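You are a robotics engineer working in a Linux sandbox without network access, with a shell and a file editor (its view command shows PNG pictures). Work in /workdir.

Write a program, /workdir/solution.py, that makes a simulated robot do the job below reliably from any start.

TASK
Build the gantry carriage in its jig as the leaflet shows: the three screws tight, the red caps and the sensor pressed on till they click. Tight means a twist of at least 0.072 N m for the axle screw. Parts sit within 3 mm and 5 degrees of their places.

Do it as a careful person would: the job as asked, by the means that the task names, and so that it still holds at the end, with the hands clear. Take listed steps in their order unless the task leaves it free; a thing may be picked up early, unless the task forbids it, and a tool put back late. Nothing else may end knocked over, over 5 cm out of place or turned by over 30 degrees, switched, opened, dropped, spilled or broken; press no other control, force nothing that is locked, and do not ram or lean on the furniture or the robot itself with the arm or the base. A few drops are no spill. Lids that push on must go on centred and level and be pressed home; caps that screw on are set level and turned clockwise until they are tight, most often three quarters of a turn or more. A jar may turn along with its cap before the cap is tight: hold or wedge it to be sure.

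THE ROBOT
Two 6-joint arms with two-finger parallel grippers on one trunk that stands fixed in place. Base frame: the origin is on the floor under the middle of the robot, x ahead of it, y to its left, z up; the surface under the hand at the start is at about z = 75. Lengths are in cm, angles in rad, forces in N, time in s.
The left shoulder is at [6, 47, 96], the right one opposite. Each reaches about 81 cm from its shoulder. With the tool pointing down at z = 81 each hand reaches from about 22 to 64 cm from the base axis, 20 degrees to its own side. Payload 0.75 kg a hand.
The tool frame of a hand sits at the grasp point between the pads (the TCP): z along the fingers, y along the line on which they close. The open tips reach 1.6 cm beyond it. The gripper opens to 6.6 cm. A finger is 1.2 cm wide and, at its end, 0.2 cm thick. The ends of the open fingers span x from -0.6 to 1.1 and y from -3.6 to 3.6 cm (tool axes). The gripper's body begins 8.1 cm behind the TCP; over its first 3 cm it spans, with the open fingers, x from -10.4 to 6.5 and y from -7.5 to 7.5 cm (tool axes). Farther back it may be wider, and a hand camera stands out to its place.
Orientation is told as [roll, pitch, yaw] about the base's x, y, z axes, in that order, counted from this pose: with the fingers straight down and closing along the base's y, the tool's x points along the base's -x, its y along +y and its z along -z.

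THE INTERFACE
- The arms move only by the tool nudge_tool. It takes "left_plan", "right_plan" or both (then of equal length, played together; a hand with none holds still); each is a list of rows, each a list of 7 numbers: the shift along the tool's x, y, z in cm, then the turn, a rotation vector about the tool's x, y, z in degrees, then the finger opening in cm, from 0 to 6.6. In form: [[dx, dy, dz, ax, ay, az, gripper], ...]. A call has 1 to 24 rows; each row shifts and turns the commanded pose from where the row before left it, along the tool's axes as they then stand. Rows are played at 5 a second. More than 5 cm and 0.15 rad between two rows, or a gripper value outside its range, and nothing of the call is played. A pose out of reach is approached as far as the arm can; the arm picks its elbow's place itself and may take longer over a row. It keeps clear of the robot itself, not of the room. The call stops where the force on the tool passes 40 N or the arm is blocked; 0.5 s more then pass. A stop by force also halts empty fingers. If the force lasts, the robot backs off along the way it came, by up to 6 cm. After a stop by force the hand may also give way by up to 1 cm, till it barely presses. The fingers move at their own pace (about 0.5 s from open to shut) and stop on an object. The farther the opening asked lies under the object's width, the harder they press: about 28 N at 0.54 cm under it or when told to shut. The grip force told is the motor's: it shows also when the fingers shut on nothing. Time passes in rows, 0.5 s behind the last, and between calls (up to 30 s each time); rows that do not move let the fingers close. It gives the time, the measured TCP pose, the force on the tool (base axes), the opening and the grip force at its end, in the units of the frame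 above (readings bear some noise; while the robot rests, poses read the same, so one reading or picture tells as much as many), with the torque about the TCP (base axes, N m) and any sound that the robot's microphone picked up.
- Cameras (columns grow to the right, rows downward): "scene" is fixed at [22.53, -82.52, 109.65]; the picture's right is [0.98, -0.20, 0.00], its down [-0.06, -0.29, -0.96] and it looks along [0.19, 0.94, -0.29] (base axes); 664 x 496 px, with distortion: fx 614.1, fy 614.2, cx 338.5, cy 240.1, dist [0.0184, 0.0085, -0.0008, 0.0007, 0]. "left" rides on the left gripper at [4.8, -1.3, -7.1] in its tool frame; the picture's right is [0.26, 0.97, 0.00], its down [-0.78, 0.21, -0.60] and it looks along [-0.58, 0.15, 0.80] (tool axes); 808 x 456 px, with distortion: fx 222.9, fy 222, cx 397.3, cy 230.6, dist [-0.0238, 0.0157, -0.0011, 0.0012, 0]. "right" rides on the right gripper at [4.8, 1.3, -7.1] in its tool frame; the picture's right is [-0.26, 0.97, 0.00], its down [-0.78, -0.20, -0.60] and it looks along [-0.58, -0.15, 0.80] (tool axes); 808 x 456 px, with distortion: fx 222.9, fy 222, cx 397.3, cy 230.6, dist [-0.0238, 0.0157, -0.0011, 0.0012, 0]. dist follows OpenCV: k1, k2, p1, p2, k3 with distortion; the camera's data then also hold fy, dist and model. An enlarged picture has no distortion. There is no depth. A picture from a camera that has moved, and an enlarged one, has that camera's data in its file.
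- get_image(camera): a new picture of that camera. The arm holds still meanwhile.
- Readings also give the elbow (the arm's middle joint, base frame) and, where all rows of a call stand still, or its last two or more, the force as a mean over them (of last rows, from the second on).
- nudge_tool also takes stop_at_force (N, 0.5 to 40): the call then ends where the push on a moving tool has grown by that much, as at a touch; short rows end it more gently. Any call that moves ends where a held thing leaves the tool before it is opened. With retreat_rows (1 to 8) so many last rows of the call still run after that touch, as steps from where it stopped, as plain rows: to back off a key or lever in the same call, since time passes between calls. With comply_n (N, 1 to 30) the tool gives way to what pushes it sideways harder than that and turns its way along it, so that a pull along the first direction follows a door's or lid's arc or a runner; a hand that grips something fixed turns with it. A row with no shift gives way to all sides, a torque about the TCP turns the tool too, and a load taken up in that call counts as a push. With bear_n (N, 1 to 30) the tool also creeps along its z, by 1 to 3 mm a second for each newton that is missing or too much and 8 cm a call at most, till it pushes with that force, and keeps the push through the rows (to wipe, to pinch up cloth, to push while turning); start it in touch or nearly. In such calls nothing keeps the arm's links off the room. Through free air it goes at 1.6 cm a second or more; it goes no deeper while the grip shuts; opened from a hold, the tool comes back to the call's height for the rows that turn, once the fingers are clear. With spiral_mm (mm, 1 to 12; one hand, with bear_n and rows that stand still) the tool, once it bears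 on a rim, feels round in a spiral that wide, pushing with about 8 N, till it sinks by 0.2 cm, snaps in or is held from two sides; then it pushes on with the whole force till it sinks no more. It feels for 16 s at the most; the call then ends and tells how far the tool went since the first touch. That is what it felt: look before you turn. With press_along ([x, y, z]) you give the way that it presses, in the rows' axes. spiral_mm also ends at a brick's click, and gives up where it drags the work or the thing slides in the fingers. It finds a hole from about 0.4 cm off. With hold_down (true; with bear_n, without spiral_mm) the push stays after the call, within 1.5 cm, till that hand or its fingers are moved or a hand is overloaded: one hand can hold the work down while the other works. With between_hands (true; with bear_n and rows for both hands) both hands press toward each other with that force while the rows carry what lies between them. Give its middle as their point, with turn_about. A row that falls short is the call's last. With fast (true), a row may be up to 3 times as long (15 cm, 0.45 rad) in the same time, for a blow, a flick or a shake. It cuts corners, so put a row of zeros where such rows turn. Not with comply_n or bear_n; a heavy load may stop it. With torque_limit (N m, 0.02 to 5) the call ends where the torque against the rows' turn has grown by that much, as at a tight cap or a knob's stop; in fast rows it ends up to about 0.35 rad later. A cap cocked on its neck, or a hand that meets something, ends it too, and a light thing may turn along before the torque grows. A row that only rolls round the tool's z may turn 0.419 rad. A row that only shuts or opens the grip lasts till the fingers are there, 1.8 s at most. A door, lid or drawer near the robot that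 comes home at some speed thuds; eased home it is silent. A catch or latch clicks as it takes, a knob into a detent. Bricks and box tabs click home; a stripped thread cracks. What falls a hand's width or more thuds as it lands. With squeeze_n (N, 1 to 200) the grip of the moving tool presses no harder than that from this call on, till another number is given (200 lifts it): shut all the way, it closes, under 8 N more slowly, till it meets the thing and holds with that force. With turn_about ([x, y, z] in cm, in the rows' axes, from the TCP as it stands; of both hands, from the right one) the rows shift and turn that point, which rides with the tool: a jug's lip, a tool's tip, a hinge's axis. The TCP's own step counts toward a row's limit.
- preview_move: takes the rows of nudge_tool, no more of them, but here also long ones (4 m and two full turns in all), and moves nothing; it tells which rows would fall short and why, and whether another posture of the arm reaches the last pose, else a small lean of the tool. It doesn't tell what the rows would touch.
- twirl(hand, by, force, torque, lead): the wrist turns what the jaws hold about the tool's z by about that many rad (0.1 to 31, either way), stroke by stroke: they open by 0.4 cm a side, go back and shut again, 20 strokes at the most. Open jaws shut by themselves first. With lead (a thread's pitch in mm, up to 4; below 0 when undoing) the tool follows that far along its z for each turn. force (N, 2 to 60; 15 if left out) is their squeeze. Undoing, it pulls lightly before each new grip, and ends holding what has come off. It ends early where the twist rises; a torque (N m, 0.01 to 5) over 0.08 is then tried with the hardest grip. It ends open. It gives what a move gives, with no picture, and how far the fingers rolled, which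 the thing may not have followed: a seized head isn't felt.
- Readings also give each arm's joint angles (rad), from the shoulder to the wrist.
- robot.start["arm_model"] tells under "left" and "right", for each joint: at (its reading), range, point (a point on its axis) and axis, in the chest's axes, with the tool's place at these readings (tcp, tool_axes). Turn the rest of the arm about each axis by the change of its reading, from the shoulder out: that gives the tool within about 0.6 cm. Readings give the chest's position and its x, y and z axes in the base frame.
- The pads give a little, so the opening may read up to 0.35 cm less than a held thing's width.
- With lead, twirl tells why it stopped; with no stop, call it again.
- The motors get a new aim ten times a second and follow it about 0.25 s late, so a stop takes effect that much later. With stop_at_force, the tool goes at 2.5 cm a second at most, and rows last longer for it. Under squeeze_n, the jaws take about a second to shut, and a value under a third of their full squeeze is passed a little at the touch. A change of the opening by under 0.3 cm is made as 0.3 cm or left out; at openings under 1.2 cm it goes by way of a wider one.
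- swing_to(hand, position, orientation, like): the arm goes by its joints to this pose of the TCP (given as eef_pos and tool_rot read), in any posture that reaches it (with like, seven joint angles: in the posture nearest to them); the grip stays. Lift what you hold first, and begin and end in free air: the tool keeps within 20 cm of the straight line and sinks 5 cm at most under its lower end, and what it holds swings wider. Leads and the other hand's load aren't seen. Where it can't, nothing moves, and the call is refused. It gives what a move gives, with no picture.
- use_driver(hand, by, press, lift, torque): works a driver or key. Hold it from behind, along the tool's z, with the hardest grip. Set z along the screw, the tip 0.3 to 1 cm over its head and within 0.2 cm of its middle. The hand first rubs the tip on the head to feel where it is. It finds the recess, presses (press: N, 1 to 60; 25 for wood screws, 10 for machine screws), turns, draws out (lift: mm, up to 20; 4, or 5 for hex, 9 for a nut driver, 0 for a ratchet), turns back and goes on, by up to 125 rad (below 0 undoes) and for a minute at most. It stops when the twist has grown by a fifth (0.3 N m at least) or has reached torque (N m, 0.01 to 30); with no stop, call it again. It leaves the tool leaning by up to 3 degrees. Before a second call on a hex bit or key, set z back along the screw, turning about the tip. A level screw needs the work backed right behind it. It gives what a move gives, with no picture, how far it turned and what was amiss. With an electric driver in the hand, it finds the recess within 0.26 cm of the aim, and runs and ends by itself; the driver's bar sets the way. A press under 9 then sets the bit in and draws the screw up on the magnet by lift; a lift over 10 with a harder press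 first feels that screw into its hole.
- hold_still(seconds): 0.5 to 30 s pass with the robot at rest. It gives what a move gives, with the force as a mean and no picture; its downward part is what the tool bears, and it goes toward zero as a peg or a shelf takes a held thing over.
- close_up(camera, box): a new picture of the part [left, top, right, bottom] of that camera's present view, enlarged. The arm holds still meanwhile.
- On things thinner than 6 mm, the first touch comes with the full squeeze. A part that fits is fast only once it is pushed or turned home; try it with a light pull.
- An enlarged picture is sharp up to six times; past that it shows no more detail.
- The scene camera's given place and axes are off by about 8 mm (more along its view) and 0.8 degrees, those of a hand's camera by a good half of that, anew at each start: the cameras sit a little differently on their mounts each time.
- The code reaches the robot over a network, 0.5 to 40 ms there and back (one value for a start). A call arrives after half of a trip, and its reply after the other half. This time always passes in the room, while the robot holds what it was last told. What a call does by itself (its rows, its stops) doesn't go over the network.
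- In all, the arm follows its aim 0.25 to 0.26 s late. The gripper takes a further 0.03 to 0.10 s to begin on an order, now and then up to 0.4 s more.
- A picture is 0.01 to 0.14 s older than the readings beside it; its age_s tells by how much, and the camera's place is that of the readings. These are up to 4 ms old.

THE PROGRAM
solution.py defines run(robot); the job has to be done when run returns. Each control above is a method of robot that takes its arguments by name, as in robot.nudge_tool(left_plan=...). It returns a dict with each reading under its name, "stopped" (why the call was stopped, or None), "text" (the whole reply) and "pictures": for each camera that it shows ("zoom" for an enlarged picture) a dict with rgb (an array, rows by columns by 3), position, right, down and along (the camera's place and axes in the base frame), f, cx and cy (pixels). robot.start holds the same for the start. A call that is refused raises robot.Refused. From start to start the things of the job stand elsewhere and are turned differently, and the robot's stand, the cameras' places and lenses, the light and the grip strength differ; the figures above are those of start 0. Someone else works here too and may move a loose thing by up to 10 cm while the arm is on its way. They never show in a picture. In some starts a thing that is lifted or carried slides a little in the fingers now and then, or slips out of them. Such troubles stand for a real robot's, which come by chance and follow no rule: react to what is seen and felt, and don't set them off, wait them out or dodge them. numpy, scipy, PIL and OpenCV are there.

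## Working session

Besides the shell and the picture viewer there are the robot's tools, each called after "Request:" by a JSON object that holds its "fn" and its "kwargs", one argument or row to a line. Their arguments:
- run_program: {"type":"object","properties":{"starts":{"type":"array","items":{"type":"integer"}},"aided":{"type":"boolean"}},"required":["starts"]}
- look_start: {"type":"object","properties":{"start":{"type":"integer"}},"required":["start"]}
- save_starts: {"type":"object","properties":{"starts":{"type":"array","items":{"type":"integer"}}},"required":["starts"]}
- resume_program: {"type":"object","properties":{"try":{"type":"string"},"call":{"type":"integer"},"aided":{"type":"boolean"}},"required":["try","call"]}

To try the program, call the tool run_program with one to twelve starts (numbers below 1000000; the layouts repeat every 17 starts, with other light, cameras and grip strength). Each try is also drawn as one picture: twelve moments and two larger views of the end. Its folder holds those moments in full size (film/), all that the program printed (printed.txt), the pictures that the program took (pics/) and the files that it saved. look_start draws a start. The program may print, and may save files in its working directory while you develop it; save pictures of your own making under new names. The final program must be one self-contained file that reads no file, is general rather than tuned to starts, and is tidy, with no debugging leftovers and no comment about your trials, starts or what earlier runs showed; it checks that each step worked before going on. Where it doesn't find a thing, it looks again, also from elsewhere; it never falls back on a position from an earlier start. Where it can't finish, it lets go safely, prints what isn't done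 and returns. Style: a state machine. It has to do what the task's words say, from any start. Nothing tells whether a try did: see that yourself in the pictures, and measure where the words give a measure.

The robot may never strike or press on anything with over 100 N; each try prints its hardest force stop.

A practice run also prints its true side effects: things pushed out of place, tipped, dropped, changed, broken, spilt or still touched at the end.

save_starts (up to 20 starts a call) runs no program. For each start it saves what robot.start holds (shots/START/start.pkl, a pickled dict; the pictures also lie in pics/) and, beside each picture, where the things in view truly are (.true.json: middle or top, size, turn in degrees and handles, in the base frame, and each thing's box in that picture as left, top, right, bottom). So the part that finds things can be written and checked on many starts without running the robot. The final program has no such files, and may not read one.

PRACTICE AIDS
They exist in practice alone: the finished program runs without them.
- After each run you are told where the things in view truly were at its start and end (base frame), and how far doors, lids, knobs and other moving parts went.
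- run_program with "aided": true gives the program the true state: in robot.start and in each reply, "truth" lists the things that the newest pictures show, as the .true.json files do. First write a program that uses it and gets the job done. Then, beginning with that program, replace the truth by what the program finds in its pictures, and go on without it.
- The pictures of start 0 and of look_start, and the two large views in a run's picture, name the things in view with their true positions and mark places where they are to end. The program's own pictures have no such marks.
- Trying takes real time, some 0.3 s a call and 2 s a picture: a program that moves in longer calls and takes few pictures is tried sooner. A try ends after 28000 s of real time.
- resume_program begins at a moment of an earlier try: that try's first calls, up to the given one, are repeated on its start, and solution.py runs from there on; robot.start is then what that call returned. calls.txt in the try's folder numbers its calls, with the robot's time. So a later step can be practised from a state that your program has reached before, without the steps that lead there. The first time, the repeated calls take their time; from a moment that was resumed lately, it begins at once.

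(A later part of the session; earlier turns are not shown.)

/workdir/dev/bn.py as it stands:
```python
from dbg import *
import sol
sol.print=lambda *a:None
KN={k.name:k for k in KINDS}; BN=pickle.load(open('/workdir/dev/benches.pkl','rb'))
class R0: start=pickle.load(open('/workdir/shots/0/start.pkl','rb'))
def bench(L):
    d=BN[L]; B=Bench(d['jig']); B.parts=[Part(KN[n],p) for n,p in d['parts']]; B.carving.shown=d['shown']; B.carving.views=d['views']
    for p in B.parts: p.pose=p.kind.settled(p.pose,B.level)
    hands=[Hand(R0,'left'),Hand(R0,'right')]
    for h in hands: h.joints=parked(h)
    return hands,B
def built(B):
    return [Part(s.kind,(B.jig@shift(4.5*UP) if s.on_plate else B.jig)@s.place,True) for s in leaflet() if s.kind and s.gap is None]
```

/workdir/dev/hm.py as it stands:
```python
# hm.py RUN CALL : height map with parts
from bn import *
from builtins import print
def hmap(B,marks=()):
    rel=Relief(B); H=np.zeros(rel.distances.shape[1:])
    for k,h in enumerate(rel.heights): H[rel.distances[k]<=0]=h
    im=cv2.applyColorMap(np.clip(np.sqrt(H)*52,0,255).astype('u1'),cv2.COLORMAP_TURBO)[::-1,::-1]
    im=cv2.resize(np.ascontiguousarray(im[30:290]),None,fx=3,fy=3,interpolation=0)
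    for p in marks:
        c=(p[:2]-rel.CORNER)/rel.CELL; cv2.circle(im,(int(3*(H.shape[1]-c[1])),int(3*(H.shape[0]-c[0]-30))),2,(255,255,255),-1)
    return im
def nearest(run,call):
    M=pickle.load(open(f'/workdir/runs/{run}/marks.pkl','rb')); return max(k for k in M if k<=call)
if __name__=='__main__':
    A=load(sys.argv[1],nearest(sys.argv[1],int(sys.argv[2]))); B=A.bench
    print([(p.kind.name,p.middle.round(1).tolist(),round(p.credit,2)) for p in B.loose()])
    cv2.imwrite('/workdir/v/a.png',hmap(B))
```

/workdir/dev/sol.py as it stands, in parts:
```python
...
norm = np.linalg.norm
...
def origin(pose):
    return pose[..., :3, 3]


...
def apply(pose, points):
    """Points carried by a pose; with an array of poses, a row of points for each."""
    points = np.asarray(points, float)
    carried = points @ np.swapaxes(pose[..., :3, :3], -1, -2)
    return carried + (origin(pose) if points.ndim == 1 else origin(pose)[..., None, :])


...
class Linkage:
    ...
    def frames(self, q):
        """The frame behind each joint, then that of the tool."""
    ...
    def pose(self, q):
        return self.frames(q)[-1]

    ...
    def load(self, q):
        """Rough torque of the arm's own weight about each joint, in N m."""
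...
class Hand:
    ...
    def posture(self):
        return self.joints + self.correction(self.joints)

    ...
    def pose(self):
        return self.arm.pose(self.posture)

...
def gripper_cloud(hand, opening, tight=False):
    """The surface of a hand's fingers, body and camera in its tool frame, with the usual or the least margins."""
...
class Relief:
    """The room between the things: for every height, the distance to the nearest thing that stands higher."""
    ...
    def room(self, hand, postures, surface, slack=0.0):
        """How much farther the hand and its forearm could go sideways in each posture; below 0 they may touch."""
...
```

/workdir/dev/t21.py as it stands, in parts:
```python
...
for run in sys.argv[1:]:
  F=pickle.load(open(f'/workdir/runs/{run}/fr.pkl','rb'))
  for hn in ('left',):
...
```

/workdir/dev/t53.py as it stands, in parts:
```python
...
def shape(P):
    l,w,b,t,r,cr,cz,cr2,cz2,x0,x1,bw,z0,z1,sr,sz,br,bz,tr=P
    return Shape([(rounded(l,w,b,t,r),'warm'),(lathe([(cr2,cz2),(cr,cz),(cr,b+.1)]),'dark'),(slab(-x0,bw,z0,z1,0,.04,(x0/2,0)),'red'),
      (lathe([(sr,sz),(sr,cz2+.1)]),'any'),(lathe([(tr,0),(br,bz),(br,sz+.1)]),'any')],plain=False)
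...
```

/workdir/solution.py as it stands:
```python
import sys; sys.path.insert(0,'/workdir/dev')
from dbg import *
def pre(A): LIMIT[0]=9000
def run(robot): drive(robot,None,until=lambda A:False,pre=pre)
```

View /workdir/runs/064_start208/film.png

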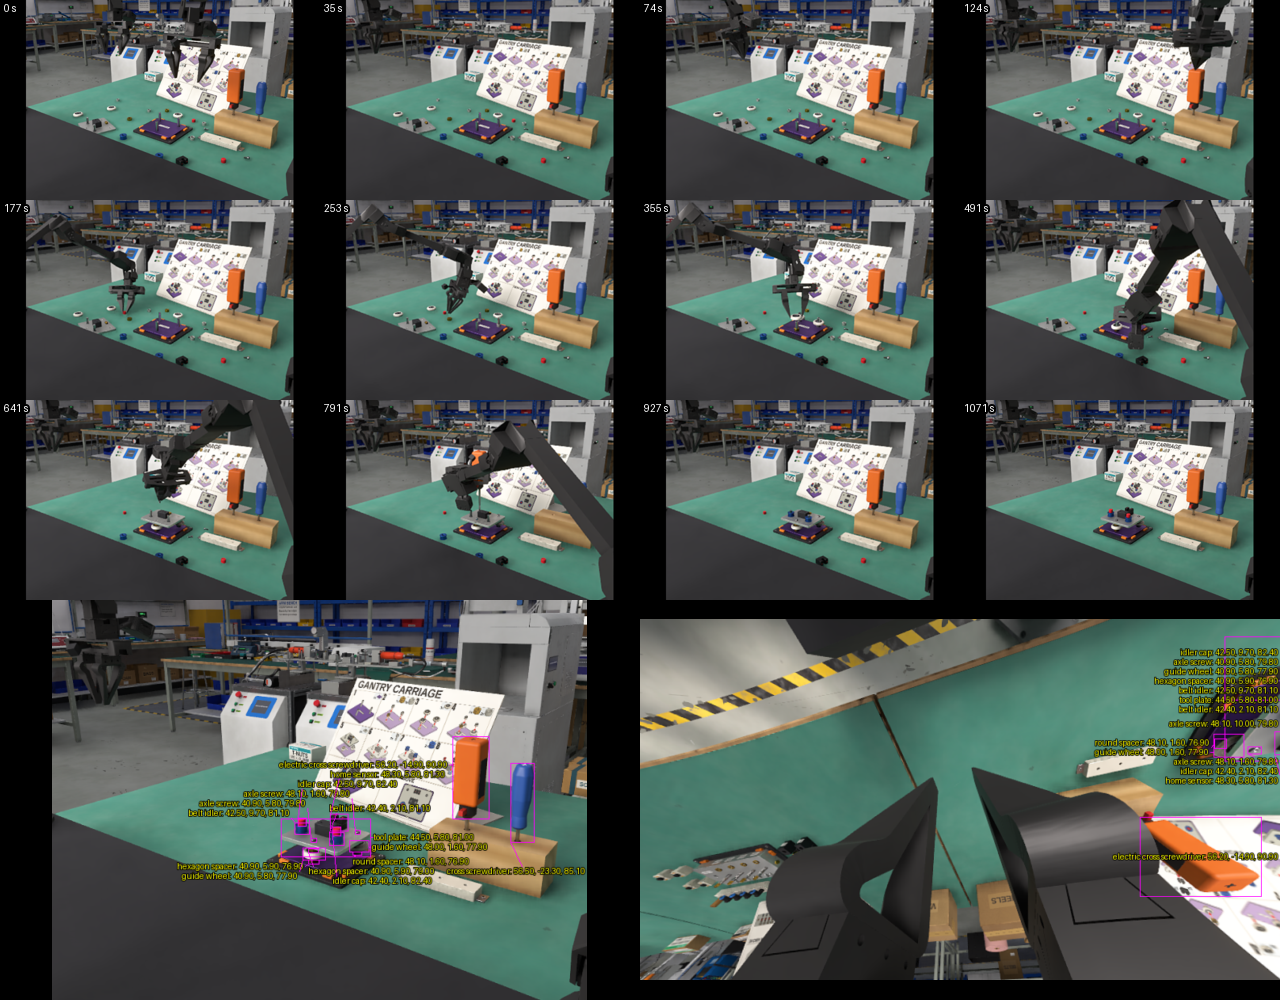

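```bash
cd /workdir/dev; cat why.py; cat > t84.py <<'EOF'
# t84.py RUN CALL(mark before) TIME : what is nearest to the hand at that time
from hm import *
from builtins import print
import sys
run=sys.argv[1].replace('_','_start'); A=load(run,nearest(run,int(sys.argv[2]))); T=float(sys.argv[3])
FR=pickle.load(open(f'/workdir/runs/{run}/fr.pkl','rb')); f=[f for f in FR if f['time']<=T][-1]; h=next(h for h in A.hands if h.name==f['hand'])
h.joints=f['after']; print(f['time'],f['force'],np.degrees(h.posture).round(),origin(h.pose)); print(h.pose[:3,:3])
rel=Relief(A.bench,A.part); op=float(sys.argv[4]); S=gripper_cloud(h,op); P=apply(h.pose,S[:,:3])
H=np.zeros(rel.distances.shape[1:])
for k,hh in enumerate(rel.heights): H[rel.distances[k]<=0]=hh
ij=np.argwhere(H>0); W=np.c_[ij*rel.CELL+rel.CORNER+rel.CELL/2,H[H>0]+rel.level]
out=[]
for s,p in zip(S,P):
    d=np.hypot(norm(W[:,:2]-p[:2],axis=1),np.maximum(p[2]-W[:,2],0)); k=d.argmin(); out.append((d[k]-(s[3] if s[3]>2 else 0),s[:3],p,W[k]))
for o in sorted(out,key=lambda o:o[0])[:8]: print('%.2f'%o[0],*o[1:])
print('lowest',P[P[:,2].argsort()[:1]],S[np.argmin(np.where(S[:,2]<-5,P[:,2],1e9)),:3],P[np.argmin(np.where(S[:,2]<-5,P[:,2],1e9))])
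fr=h.arm.frames(h.posture); print('elbow',origin(fr[2]),'wrist',origin(fr[3]),'room',rel.room(h,h.posture[None],S))
cv2.imwrite('/workdir/v/a.png',hmap(A.bench,list(P)+[origin(fr[2])*k+origin(fr[3])*(1-k) for k in np.linspace(0,1,12)]))
EOF
grep -a -v "pic #\|identify" ../runs/064_start208/log.txt | grep -a -B36 "^RECOVER" | cut -c1-190 | head -26;  python3 t84.py 064_208 430 509 1.5
```

```text
from sol import *
from builtins import print
def why(hands,relief,kind,pose,rise=3,n=4):
    out=[]
    for hand in hands:
        tools=pose@kind.symmetries[:,None]@np.array([g.pose for g in kind.grasps])
        for s,g in zip(*np.nonzero((abs(tools[...,2,1])<0.52)&(tools[...,2,2]<-0.57))):
            T=tools[s,g]; q=hand.arm.solve(T); st=max(hand.arm.strain(q),hand.arm.strain(hand.arm.solve(shift(rise*UP)@T)))
            if not np.isfinite(st): continue
            c=gripper_cloud(hand,kind.grasps[g].width+GAP,kind.grasps[g].rough); P=apply(T,c[:,:3]); P2=P-c[:,4:]*UP
            r=relief.distance(P2)-c[:,3]; k=r.argmin()
            out.append((r[k]+0.001*(P2[k,2]-75),hand.name,g,"w%.1f roll %.0f yaw %.0f"%(kind.grasps[g].width,np.degrees(T[2,1]),np.degrees(heading(T[:3,2]))),round(float(st),1),round(np.degrees(angle_between(T[:3,2],-UP))),c[k,:3],P[k]))
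    out.sort(key=lambda o:-o[0]); print(kind.name,origin(pose),len(out),'reachable')
    for o in out[:n]: print('   %.2f'%o[0],*o[1:])
      step [-0.75  0.95  0.22] [ 0.31 -0.32  0.15] None [-2.  -1.8  2.1]
      wobble [-0.98 -0.75 -5.13] [-0.06 -0.2   0.23] [-6.1 -6.8  7.4]
    held 0.91 [-0.7  -0.02 -1.17] [ 0.17 -9.    0.08]
    unmoved 0.50
    support 0.93 [0.31 0.37 0.34] [-0.12  0.47  0.04]
      step [18.89 -6.95  3.39] [-1.03 -4.85 -3.87] None [ 4.4  6.4 -3.7]
      step [ 5.76 -7.02 -1.44] [-0.99  0.43 -0.67] None [-4.6 -7.   3.2]
      step [-2.15  0.2  -1.53] [-0.27  0.8   0.29] None [ 1.3  1.6 -1.5]
      wobble [-3.31 -1.23 -7.57] [-0.43  0.6   0.24] [-6.2 -8.4  9.8]
    held 0.86 [ 0.2   0.   -0.11] [-0.08  0.48  0.01]
    unmoved 0.86
    support 0.90 [ 0.53 -0.28  0.05] [-0.24  0.6   0.01]
      step [-0.22 -0.56  0.43] [ 0.32  0.14 -0.09] None [ 5.5  8.  -5.4]
      wobble [-0.81 -1.5  -2.86] [-0.22  0.44  0.51] [-5.1 -4.2  7.8]
    held 0.81 [-0.13 -0.06 -1.44] [ 0.32 -6.75  0.86]
    unmoved 0.54
    support 0.91 [-0.14  0.04  0.19] [-0.11  0.36 -0.17]
      step [0.46 0.77 3.06] [-1.72 -1.81 -1.15] None [-0.8 -4.5  4.1]
      step [-0.05  0.59  3.01] [ 0.55 -0.29  0.02] None [-5.1 -9.2  3.1]
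      step [ 0.16  0.08 -0.64] [ 0.84 -0.26 -0.16] None [ 1.9  2.7 -5.1]
      wobble [-1.36 -1.41 -6.91] [-0.38  0.41  0.34] [-6.3 -6.8  8.2]
    held 0.87 [-0.45 -0.02 -0.42] [-0.07 -7.96 -0.38]
    unmoved 0.58
    support 0.91 [ 0.18 -0.33  0.35] [-0.5   0.23  0.16]
      step [ 11.76 -14.33  -6.38] [-1.65 -0.47 -4.01] None [-1.9 -1.7 13. ]
      step [ 4.74 -7.04 -5.16] [-0.36 -0.08 -0.69] None [-6.4 -6.   8.7]
508.1 [-7.9 -5.3 14.4] [  58.   49.   90. -132.   34.  -32.] [46.35  1.91 81.19]
[[ 0.33  0.52  0.79]
 [ 0.19 -0.86  0.48]
 [ 0.93 -0.   -0.38]]
0.90 [-0.11  0.91  1.65] [48.09  1.91 80.46] [48.12  1.88 79.56]
0.91 [-0.11  0.75  1.65] [48.01  2.04 80.46] [48.12  2.12 79.56]
0.91 [-0.22  1.04  1.35] [47.89  1.63 80.47] [47.88  1.62 79.56]
0.92 [-0.22  0.78  1.35] [47.75  1.85 80.47] [47.88  1.88 79.56]
0.93 [-0.36  0.82  0.95] [47.41  1.6  80.49] [47.38  1.62 79.56]
1.00 [-0.36  1.22  0.95] [47.62  1.25 80.49] [47.62  1.62 79.56]
1.09 [-0.54  0.87  0.45] [46.98  1.28 80.51] [47.38  1.62 79.56]
1.27 [-0.54  1.45  0.45] [47.28  0.79 80.51] [47.38  1.62 79.56]
lowest [[36.51 -6.59 75.18]] [-10.4   2.2  -9.6] [36.51 -6.59 75.18]
elbow [ 20.05 -24.51 111.25] wrist [30.55 -7.69 88.74] room [-1.45]
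```

View /workdir/runs/064_start208/film/07_491s.png

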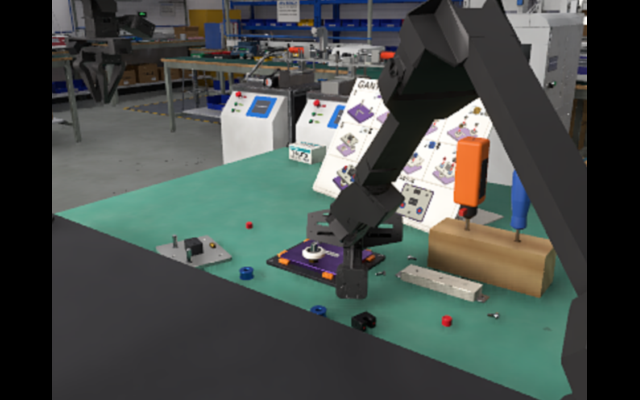

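```bash
cd /workdir/dev; python3 t84.py 064_213 154 168 1.9; cp ../v/a.png ../v/b.png; python3 t84.py 064_190 692 875.5 2.5;  grep -a -v "pic #\|identify" ../runs/064_start190/log.txt | awk '/^CLEAR/{p=1} /^PLAN/{exit} p' | cut -c1-170 | grep -v "step \["
```

```text
167.3 [-12.4  -4.   18.3] [ 52.  36. 104. -43.  58. -46.] [ 38.87 -23.64  77.53]
[[ 0.49 -0.79  0.36]
 [-0.64 -0.61 -0.47]
 [ 0.59 -0.   -0.8 ]]
0.13 [ 0.87 -1.11  1.65] [ 40.78 -24.29  76.71] [ 40.88 -24.38  76.79]
0.22 [ 0.93 -1.24  1.35] [ 40.8  -24.11  76.99] [ 40.88 -24.12  76.79]
0.23 [ 0.87 -0.95  1.65] [ 40.65 -24.39  76.71] [ 40.88 -24.38  76.79]
0.35 [ 0.38 -1.11  1.65] [ 40.54 -23.98  76.42] [ 40.88 -23.88  76.79]
0.36 [ 0.93 -0.98  1.35] [ 40.59 -24.27  76.99] [ 40.88 -24.38  76.79]
0.37 [ 0.36 -1.24  1.35] [ 40.52 -23.74  76.65] [ 40.88 -23.62  76.79]
0.41 [ 0.32 -1.42  0.95] [ 40.5  -23.42  76.95] [ 40.88 -23.38  76.79]
0.47 [ 0.38 -0.95  1.65] [ 40.41 -24.08  76.42] [ 40.88 -24.12  76.79]
lowest [[ 38.54 -25.02  76.13]] [-10.4   2.2  -9.6] [ 28.54 -13.84  79.08]
elbow [ 19.86 -29.29 116.74] wrist [ 31.63 -14.25  93.6 ] room [-0.12]
875.5 [-6.4 -6.2  1.8] [  50.   66.   41.  -36.   60. -103.] [55.06 -4.51 77.55]
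[[ 0.8  -0.22  0.56]
 [-0.19 -0.98 -0.11]
 [ 0.57 -0.01 -0.82]]
1.20 [ 2.13  4.23 -4.65] [53.21 -8.51 82.52] [53.12 -9.62 82.09]
1.52 [ 1.91  3.73 -3.55] [53.76 -8.11 81.5 ] [53.88 -9.62 82.09]
1.87 [ 1.71  3.29 -2.55] [54.27 -7.75 80.57] [54.38 -9.62 82.09]
1.99 [ 2.37  4.25 -5.85] [52.72 -8.44 83.64] [53.12 -9.62 82.09]
2.09 [-0.04  3.73 -3.55] [52.21 -7.75 80.38] [53.12 -9.62 82.09]
2.19 [-2.38 -4.23 -4.65] [51.47  0.58 80.06] [49.88  0.88 78.59]
2.19 [ 0.04  3.29 -2.55] [52.94 -7.44 79.62] [53.12 -9.62 82.09]
2.20 [ 1.53  2.89 -1.65] [54.72 -7.43 79.74] [54.62 -9.62 82.09]
lowest [[55.59 -6.06 76.12]] [-10.4   2.2  -9.6] [40.88 -3.62 79.41]
elbow [ 25.28 -24.18 102.59] wrist [43.82 -2.25 93.91] room [0.3]
CLEAR call 138 t 150.9 w 174 
    move right guide wheel DRAG rough 41.4 [61.21 -7.08 75.09] [59.3  -2.46 75.09] tilts [54, 54]
APPROACH call 138 t 150.9 w 189 
      way [[29.0, -45.0, 103.0], [44.0, -6.0, 86.0], [60.0, -6.0, 81.0]] 3.5
    located 0.84 [-0.04 -1.24 -0.88]
DRAG call 149 t 172.8 w 207 
    felt 0.04 [ 2.03 -3.62 -0.41]
    dragged [-8.61 14.98  7.74] [ -8.3 -13.    5.1]
      way [[48.0, -15.0, 89.0], [29.0, -45.0, 103.0], [29.0, -45.0, 103.0]] 3.5
NEXT_STEP call 181 t 214.3 w 250 
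CLEAR call 181 t 214.3 w 250 
SEARCH call 181 t 214.3 w 250 
      way [[29.0, 45.0, 103.0], [29.0, 45.0, 103.0], [29.0, 45.0, 103.0]] 3.5
      way [[29.0, -45.0, 103.0], [29.0, -45.0, 103.0], [29.0, -45.0, 103.0]] 3.5
parts [4, 2, 3, 1, 3, 2, 2, 1]
NEXT_STEP call 265 t 300.4 w 347 
CLEAR call 265 t 300.4 w 347 
    move right guide wheel DRAG rough 45.7 [61.3  -7.48 75.09] [58.53 -6.34 75.09] tilts [54, 54]
APPROACH call 265 t 300.4 w 356 
      way [[29.0, -45.0, 103.0], [44.0, -7.0, 86.0], [60.0, -7.0, 81.0]] 3.5
    located 0.05 [27.22  5.48  1.7 ]
NEXT_STEP call 271 t 316.1 w 370 
CLEAR call 271 t 316.1 w 370 
    move right guide wheel DRAG rough 31.3 [61.3  -7.48 75.09] [59.77 -3.79 75.09] tilts [51, 51]
APPROACH call 271 t 316.1 w 382 
      way [[55.0, -2.0, 84.0], [60.0, -6.0, 81.0], [60.0, -6.0, 81.0]] 3.5
    located 0.00 [0. 0. 0.]
NEXT_STEP call 276 t 330.3 w 394 
CLEAR call 276 t 330.3 w 394 
    move right guide wheel DRAG rough 33.8 [61.3  -7.48 75.09] [59.77 -3.79 75.09] tilts [51, 51]
APPROACH call 276 t 330.3 w 404 
      way [[60.0, -6.0, 81.0], [60.0, -6.0, 81.0], [60.0, -6.0, 81.0]] 3.5
    located 0.00 [0. 0. 0.]
NEXT_STEP call 281 t 341.1 w 414 
CLEAR call 281 t 341.1 w 414 
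SEARCH call 281 t 341.1 w 414 
      way [[29.0, 45.0, 103.0], [29.0, 45.0, 103.0], [29.0, 45.0, 103.0]] 3.5
      way [[44.0, -7.0, 86.0], [29.0, -45.0, 103.0], [29.0, -45.0, 103.0]] 3.5
parts [4, 2, 3, 1, 3, 2, 2, 1]
NEXT_STEP call 380 t 436.8 w 513 
CLEAR call 380 t 436.8 w 513 
    move right guide wheel DRAG rough 34.5 [ 69.69 -13.06  75.09] [ 71.99 -18.6   75.09] tilts [54, 54]
APPROACH call 380 t 436.8 w 520 
      way [[29.0, -45.0, 103.0], [74.0, -20.0, 87.0], [69.0, -15.0, 80.0]] 3.5
    located 0.96 [ 0.21  0.03 -2.55]
DRAG call 385 t 450.8 w 531 
    felt -0.10 [-1.27 -1.57  0.99]
    dragged [ 0.04 -2.62  3.63] [-9.  -2.5  3.8]
      way [[61.0, -31.0, 86.0], [29.0, -45.0, 103.0], [29.0, -45.0, 103.0]] 3.5
NEXT_STEP call 409 t 485.5 w 562 
CLEAR call 409 t 485.5 w 562 
    move right guide wheel DRAG rough 28.2 [ 70.03 -14.24  75.09] [ 72.33 -19.78  75.09] tilts [54, 54]
APPROACH call 409 t 485.5 w 568 
      way [[29.0, -45.0, 103.0], [70.0, -23.0, 94.0], [70.0, -16.0, 80.0]] 3.5
    located 0.94 [ 0.78  0.67 -1.41]
DRAG call 414 t 498.3 w 578 
    felt -0.24 [-2.66 -1.02  2.39]
    dragged [ 1.38 -8.77  2.44] [-11.6  -2.3   8.2]
      way [[61.0, -32.0, 85.0], [29.0, -45.0, 103.0], [29.0, -45.0, 103.0]] 3.5
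NEXT_STEP call 437 t 531.7 w 609 
CLEAR call 437 t 531.7 w 609 
    move right guide wheel RELAY rough 9.0 [ 72.19 -19.13  75.09] [28.5  -7.71 75.09] tilts [48, 48]
APPROACH call 437 t 531.7 w 611 
      way [[29.0, -45.0, 103.0], [72.0, -27.0, 89.0], [72.0, -20.0, 80.0]] 3.5
    located 0.84 [ 0.07  0.77 -1.72]
PICK call 445 t 543.2 w 620 
    felt 0.02 [-0.55  1.91 -0.21]
    gripped 3.78 [-4.18 -2.26  1.13]
SET_DOWN call 457 t 554.3 w 629 
      way [[72.0, -26.0, 106.0], [42.0, -18.0, 106.0], [29.0, -8.0, 80.0]] 3.5
NEXT_STEP call 467 t 569.8 w 644 
CLEAR call 467 t 569.8 w 644 
    move right idler cap RELAY rough 2.9 [ 50.64 -10.13  75.09] [ 47.61 -33.43  75.09] tilts [12, 12]
APPROACH call 467 t 569.8 w 648 
      way [[34.0, -10.0, 85.0], [35.0, -10.0, 85.0], [51.0, -10.0, 80.0]] 3.5
    located 0.99 [ 2.45  0.44 -0.19]
PICK call 476 t 585.3 w 659 
    felt -0.08 [ 1.45 -0.11  0.79]
    gripped 1.29 [ 0.26 -0.94  0.82]
SET_DOWN call 486 t 593.6 w 665 
      way [[46.0, -5.0, 83.0], [36.0, -22.0, 82.0], [48.0, -33.0, 80.0]] 3.5
NEXT_STEP call 495 t 605.2 w 676 
CLEAR call 495 t 605.2 w 676 
STEP_DONE call 495 t 605.2 w 678 
NEXT_STEP call 495 t 605.2 w 678 
```

View /workdir/v/b.png

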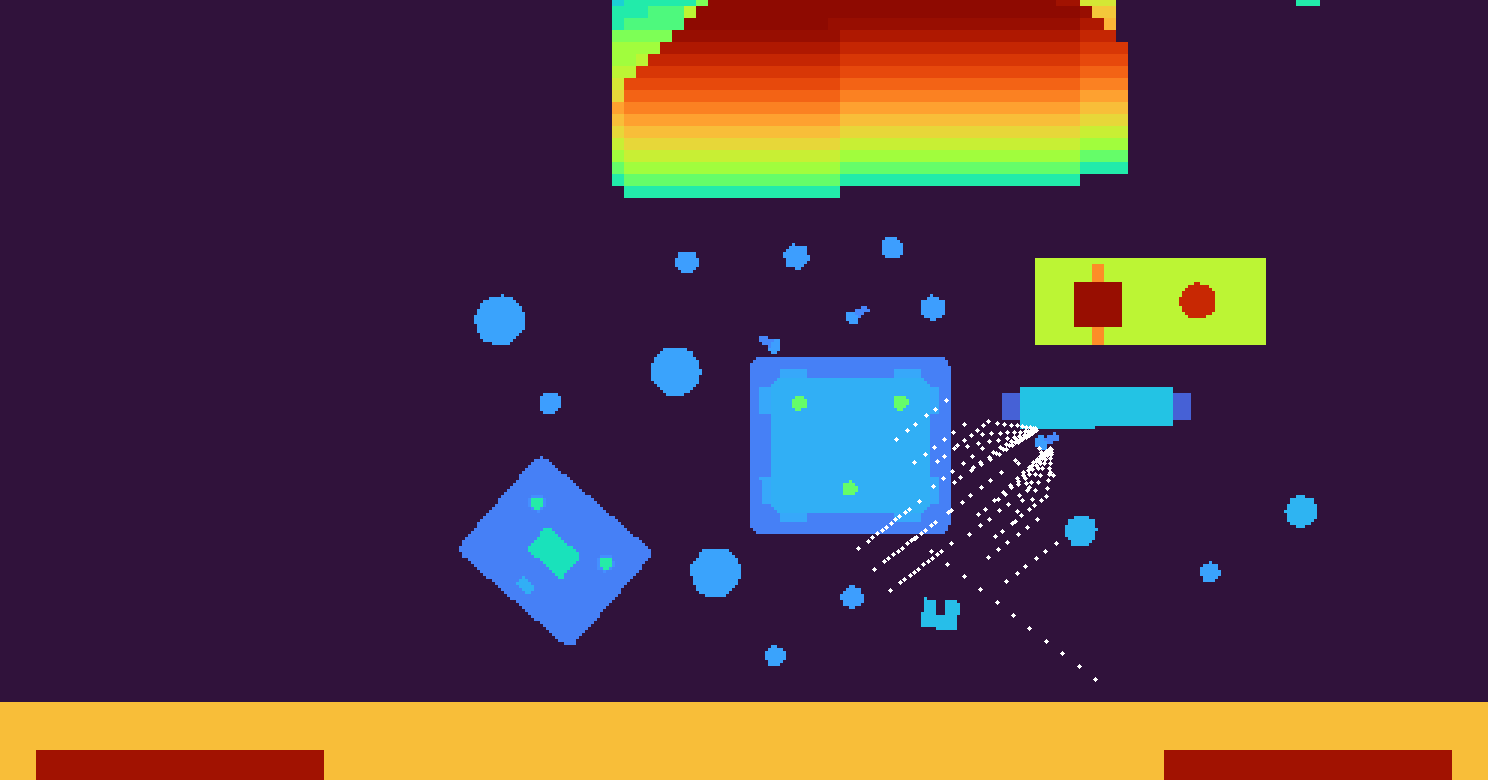

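```bash
cd /workdir; ls; ls dev | head -100; wc -l dev/src/*.py; cat dev/build.py; cat dev/rs
```

```text
dev
pics
runs
shots
solution.py
start0
v
__pycache__
an1.py
an2.py
an3.py
an4.py
an5.py
an6.py
bench.py
benches.pkl
bn.py
build.py
calib0.py
dbg.py
ed.py
edge.py
final_062.py
fix.py
geo.py
geo2.py
geo3.py
geo4.py
geo5.py
geo6.py
hm.py
img
kin.py
lg
m.py
m1.txt
m2.txt
mock.py
mont.py
off.py
p.py
p1.py
p10.py
p11.py
p12.py
p13.py
p14.py
p2.py
p20.py
p21.py
p22.py
p23.py
p24.py
p25.py
p26.py
p3.py
p4.py
p5.py
p6.py
p7.py
p8.py
p9.py
plotq.py
reb.py
rect.py
rs
sc.py
sol.py
src
src_bak_0500
src_bak_051
src_bak_053
src_bak_057
src_bak_060
src_bak_061
src_bak_062
src_bak_064
st.py
st2.py
t1.py
t10.py
t11.py
t12.py
t13.py
t14.py
t15.py
t16.py
t17.py
t18.py
t19.py
t2.py
t20.py
t21.py
t22.py
t23.py
t24.py
t25.py
t3.py
t30.py
t31.py
t32.py
t33.py
t34.py
t35.py
t36.py
t37.py
t38.py
   187 dev/src/10_geometry.py
   183 dev/src/20_shapes.py
   100 dev/src/25_kinds.py
   280 dev/src/30_pictures.py
   219 dev/src/40_hand.py
    59 dev/src/50_calibration.py
   169 dev/src/60_bench.py
    98 dev/src/65_room.py
   208 dev/src/70_plan.py
    84 dev/src/80_survey.py
    70 dev/src/85_steps.py
   663 dev/src/90_assembly.py
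  2320 total
import glob,sys
s=''.join(open(f).read() for f in sorted(glob.glob('/workdir/dev/src/*.py'))).rstrip()+'\n'
open('/workdir/dev/sol.py','w').write(s)
if 'final' in sys.argv:
    open('/workdir/solution.py','w').write(''.join(l for l in s.splitlines(True) if not l.rstrip().endswith('# DEV')))
#!/bin/bash
# rs RUN CALL 'until-expression' 'statement run first'
cd /workdir; python3 dev/build.py
if [ "$1" = 0 ]; then R=None; else R="('$1',$2)"; fi
cat > solution.py <<EOT
import sys; sys.path.insert(0,'/workdir/dev')
from dbg import *
def pre(A): ${4:-pass}
def run(robot): drive(robot,$R,until=lambda A:${3:-False},pre=pre)
EOT
```

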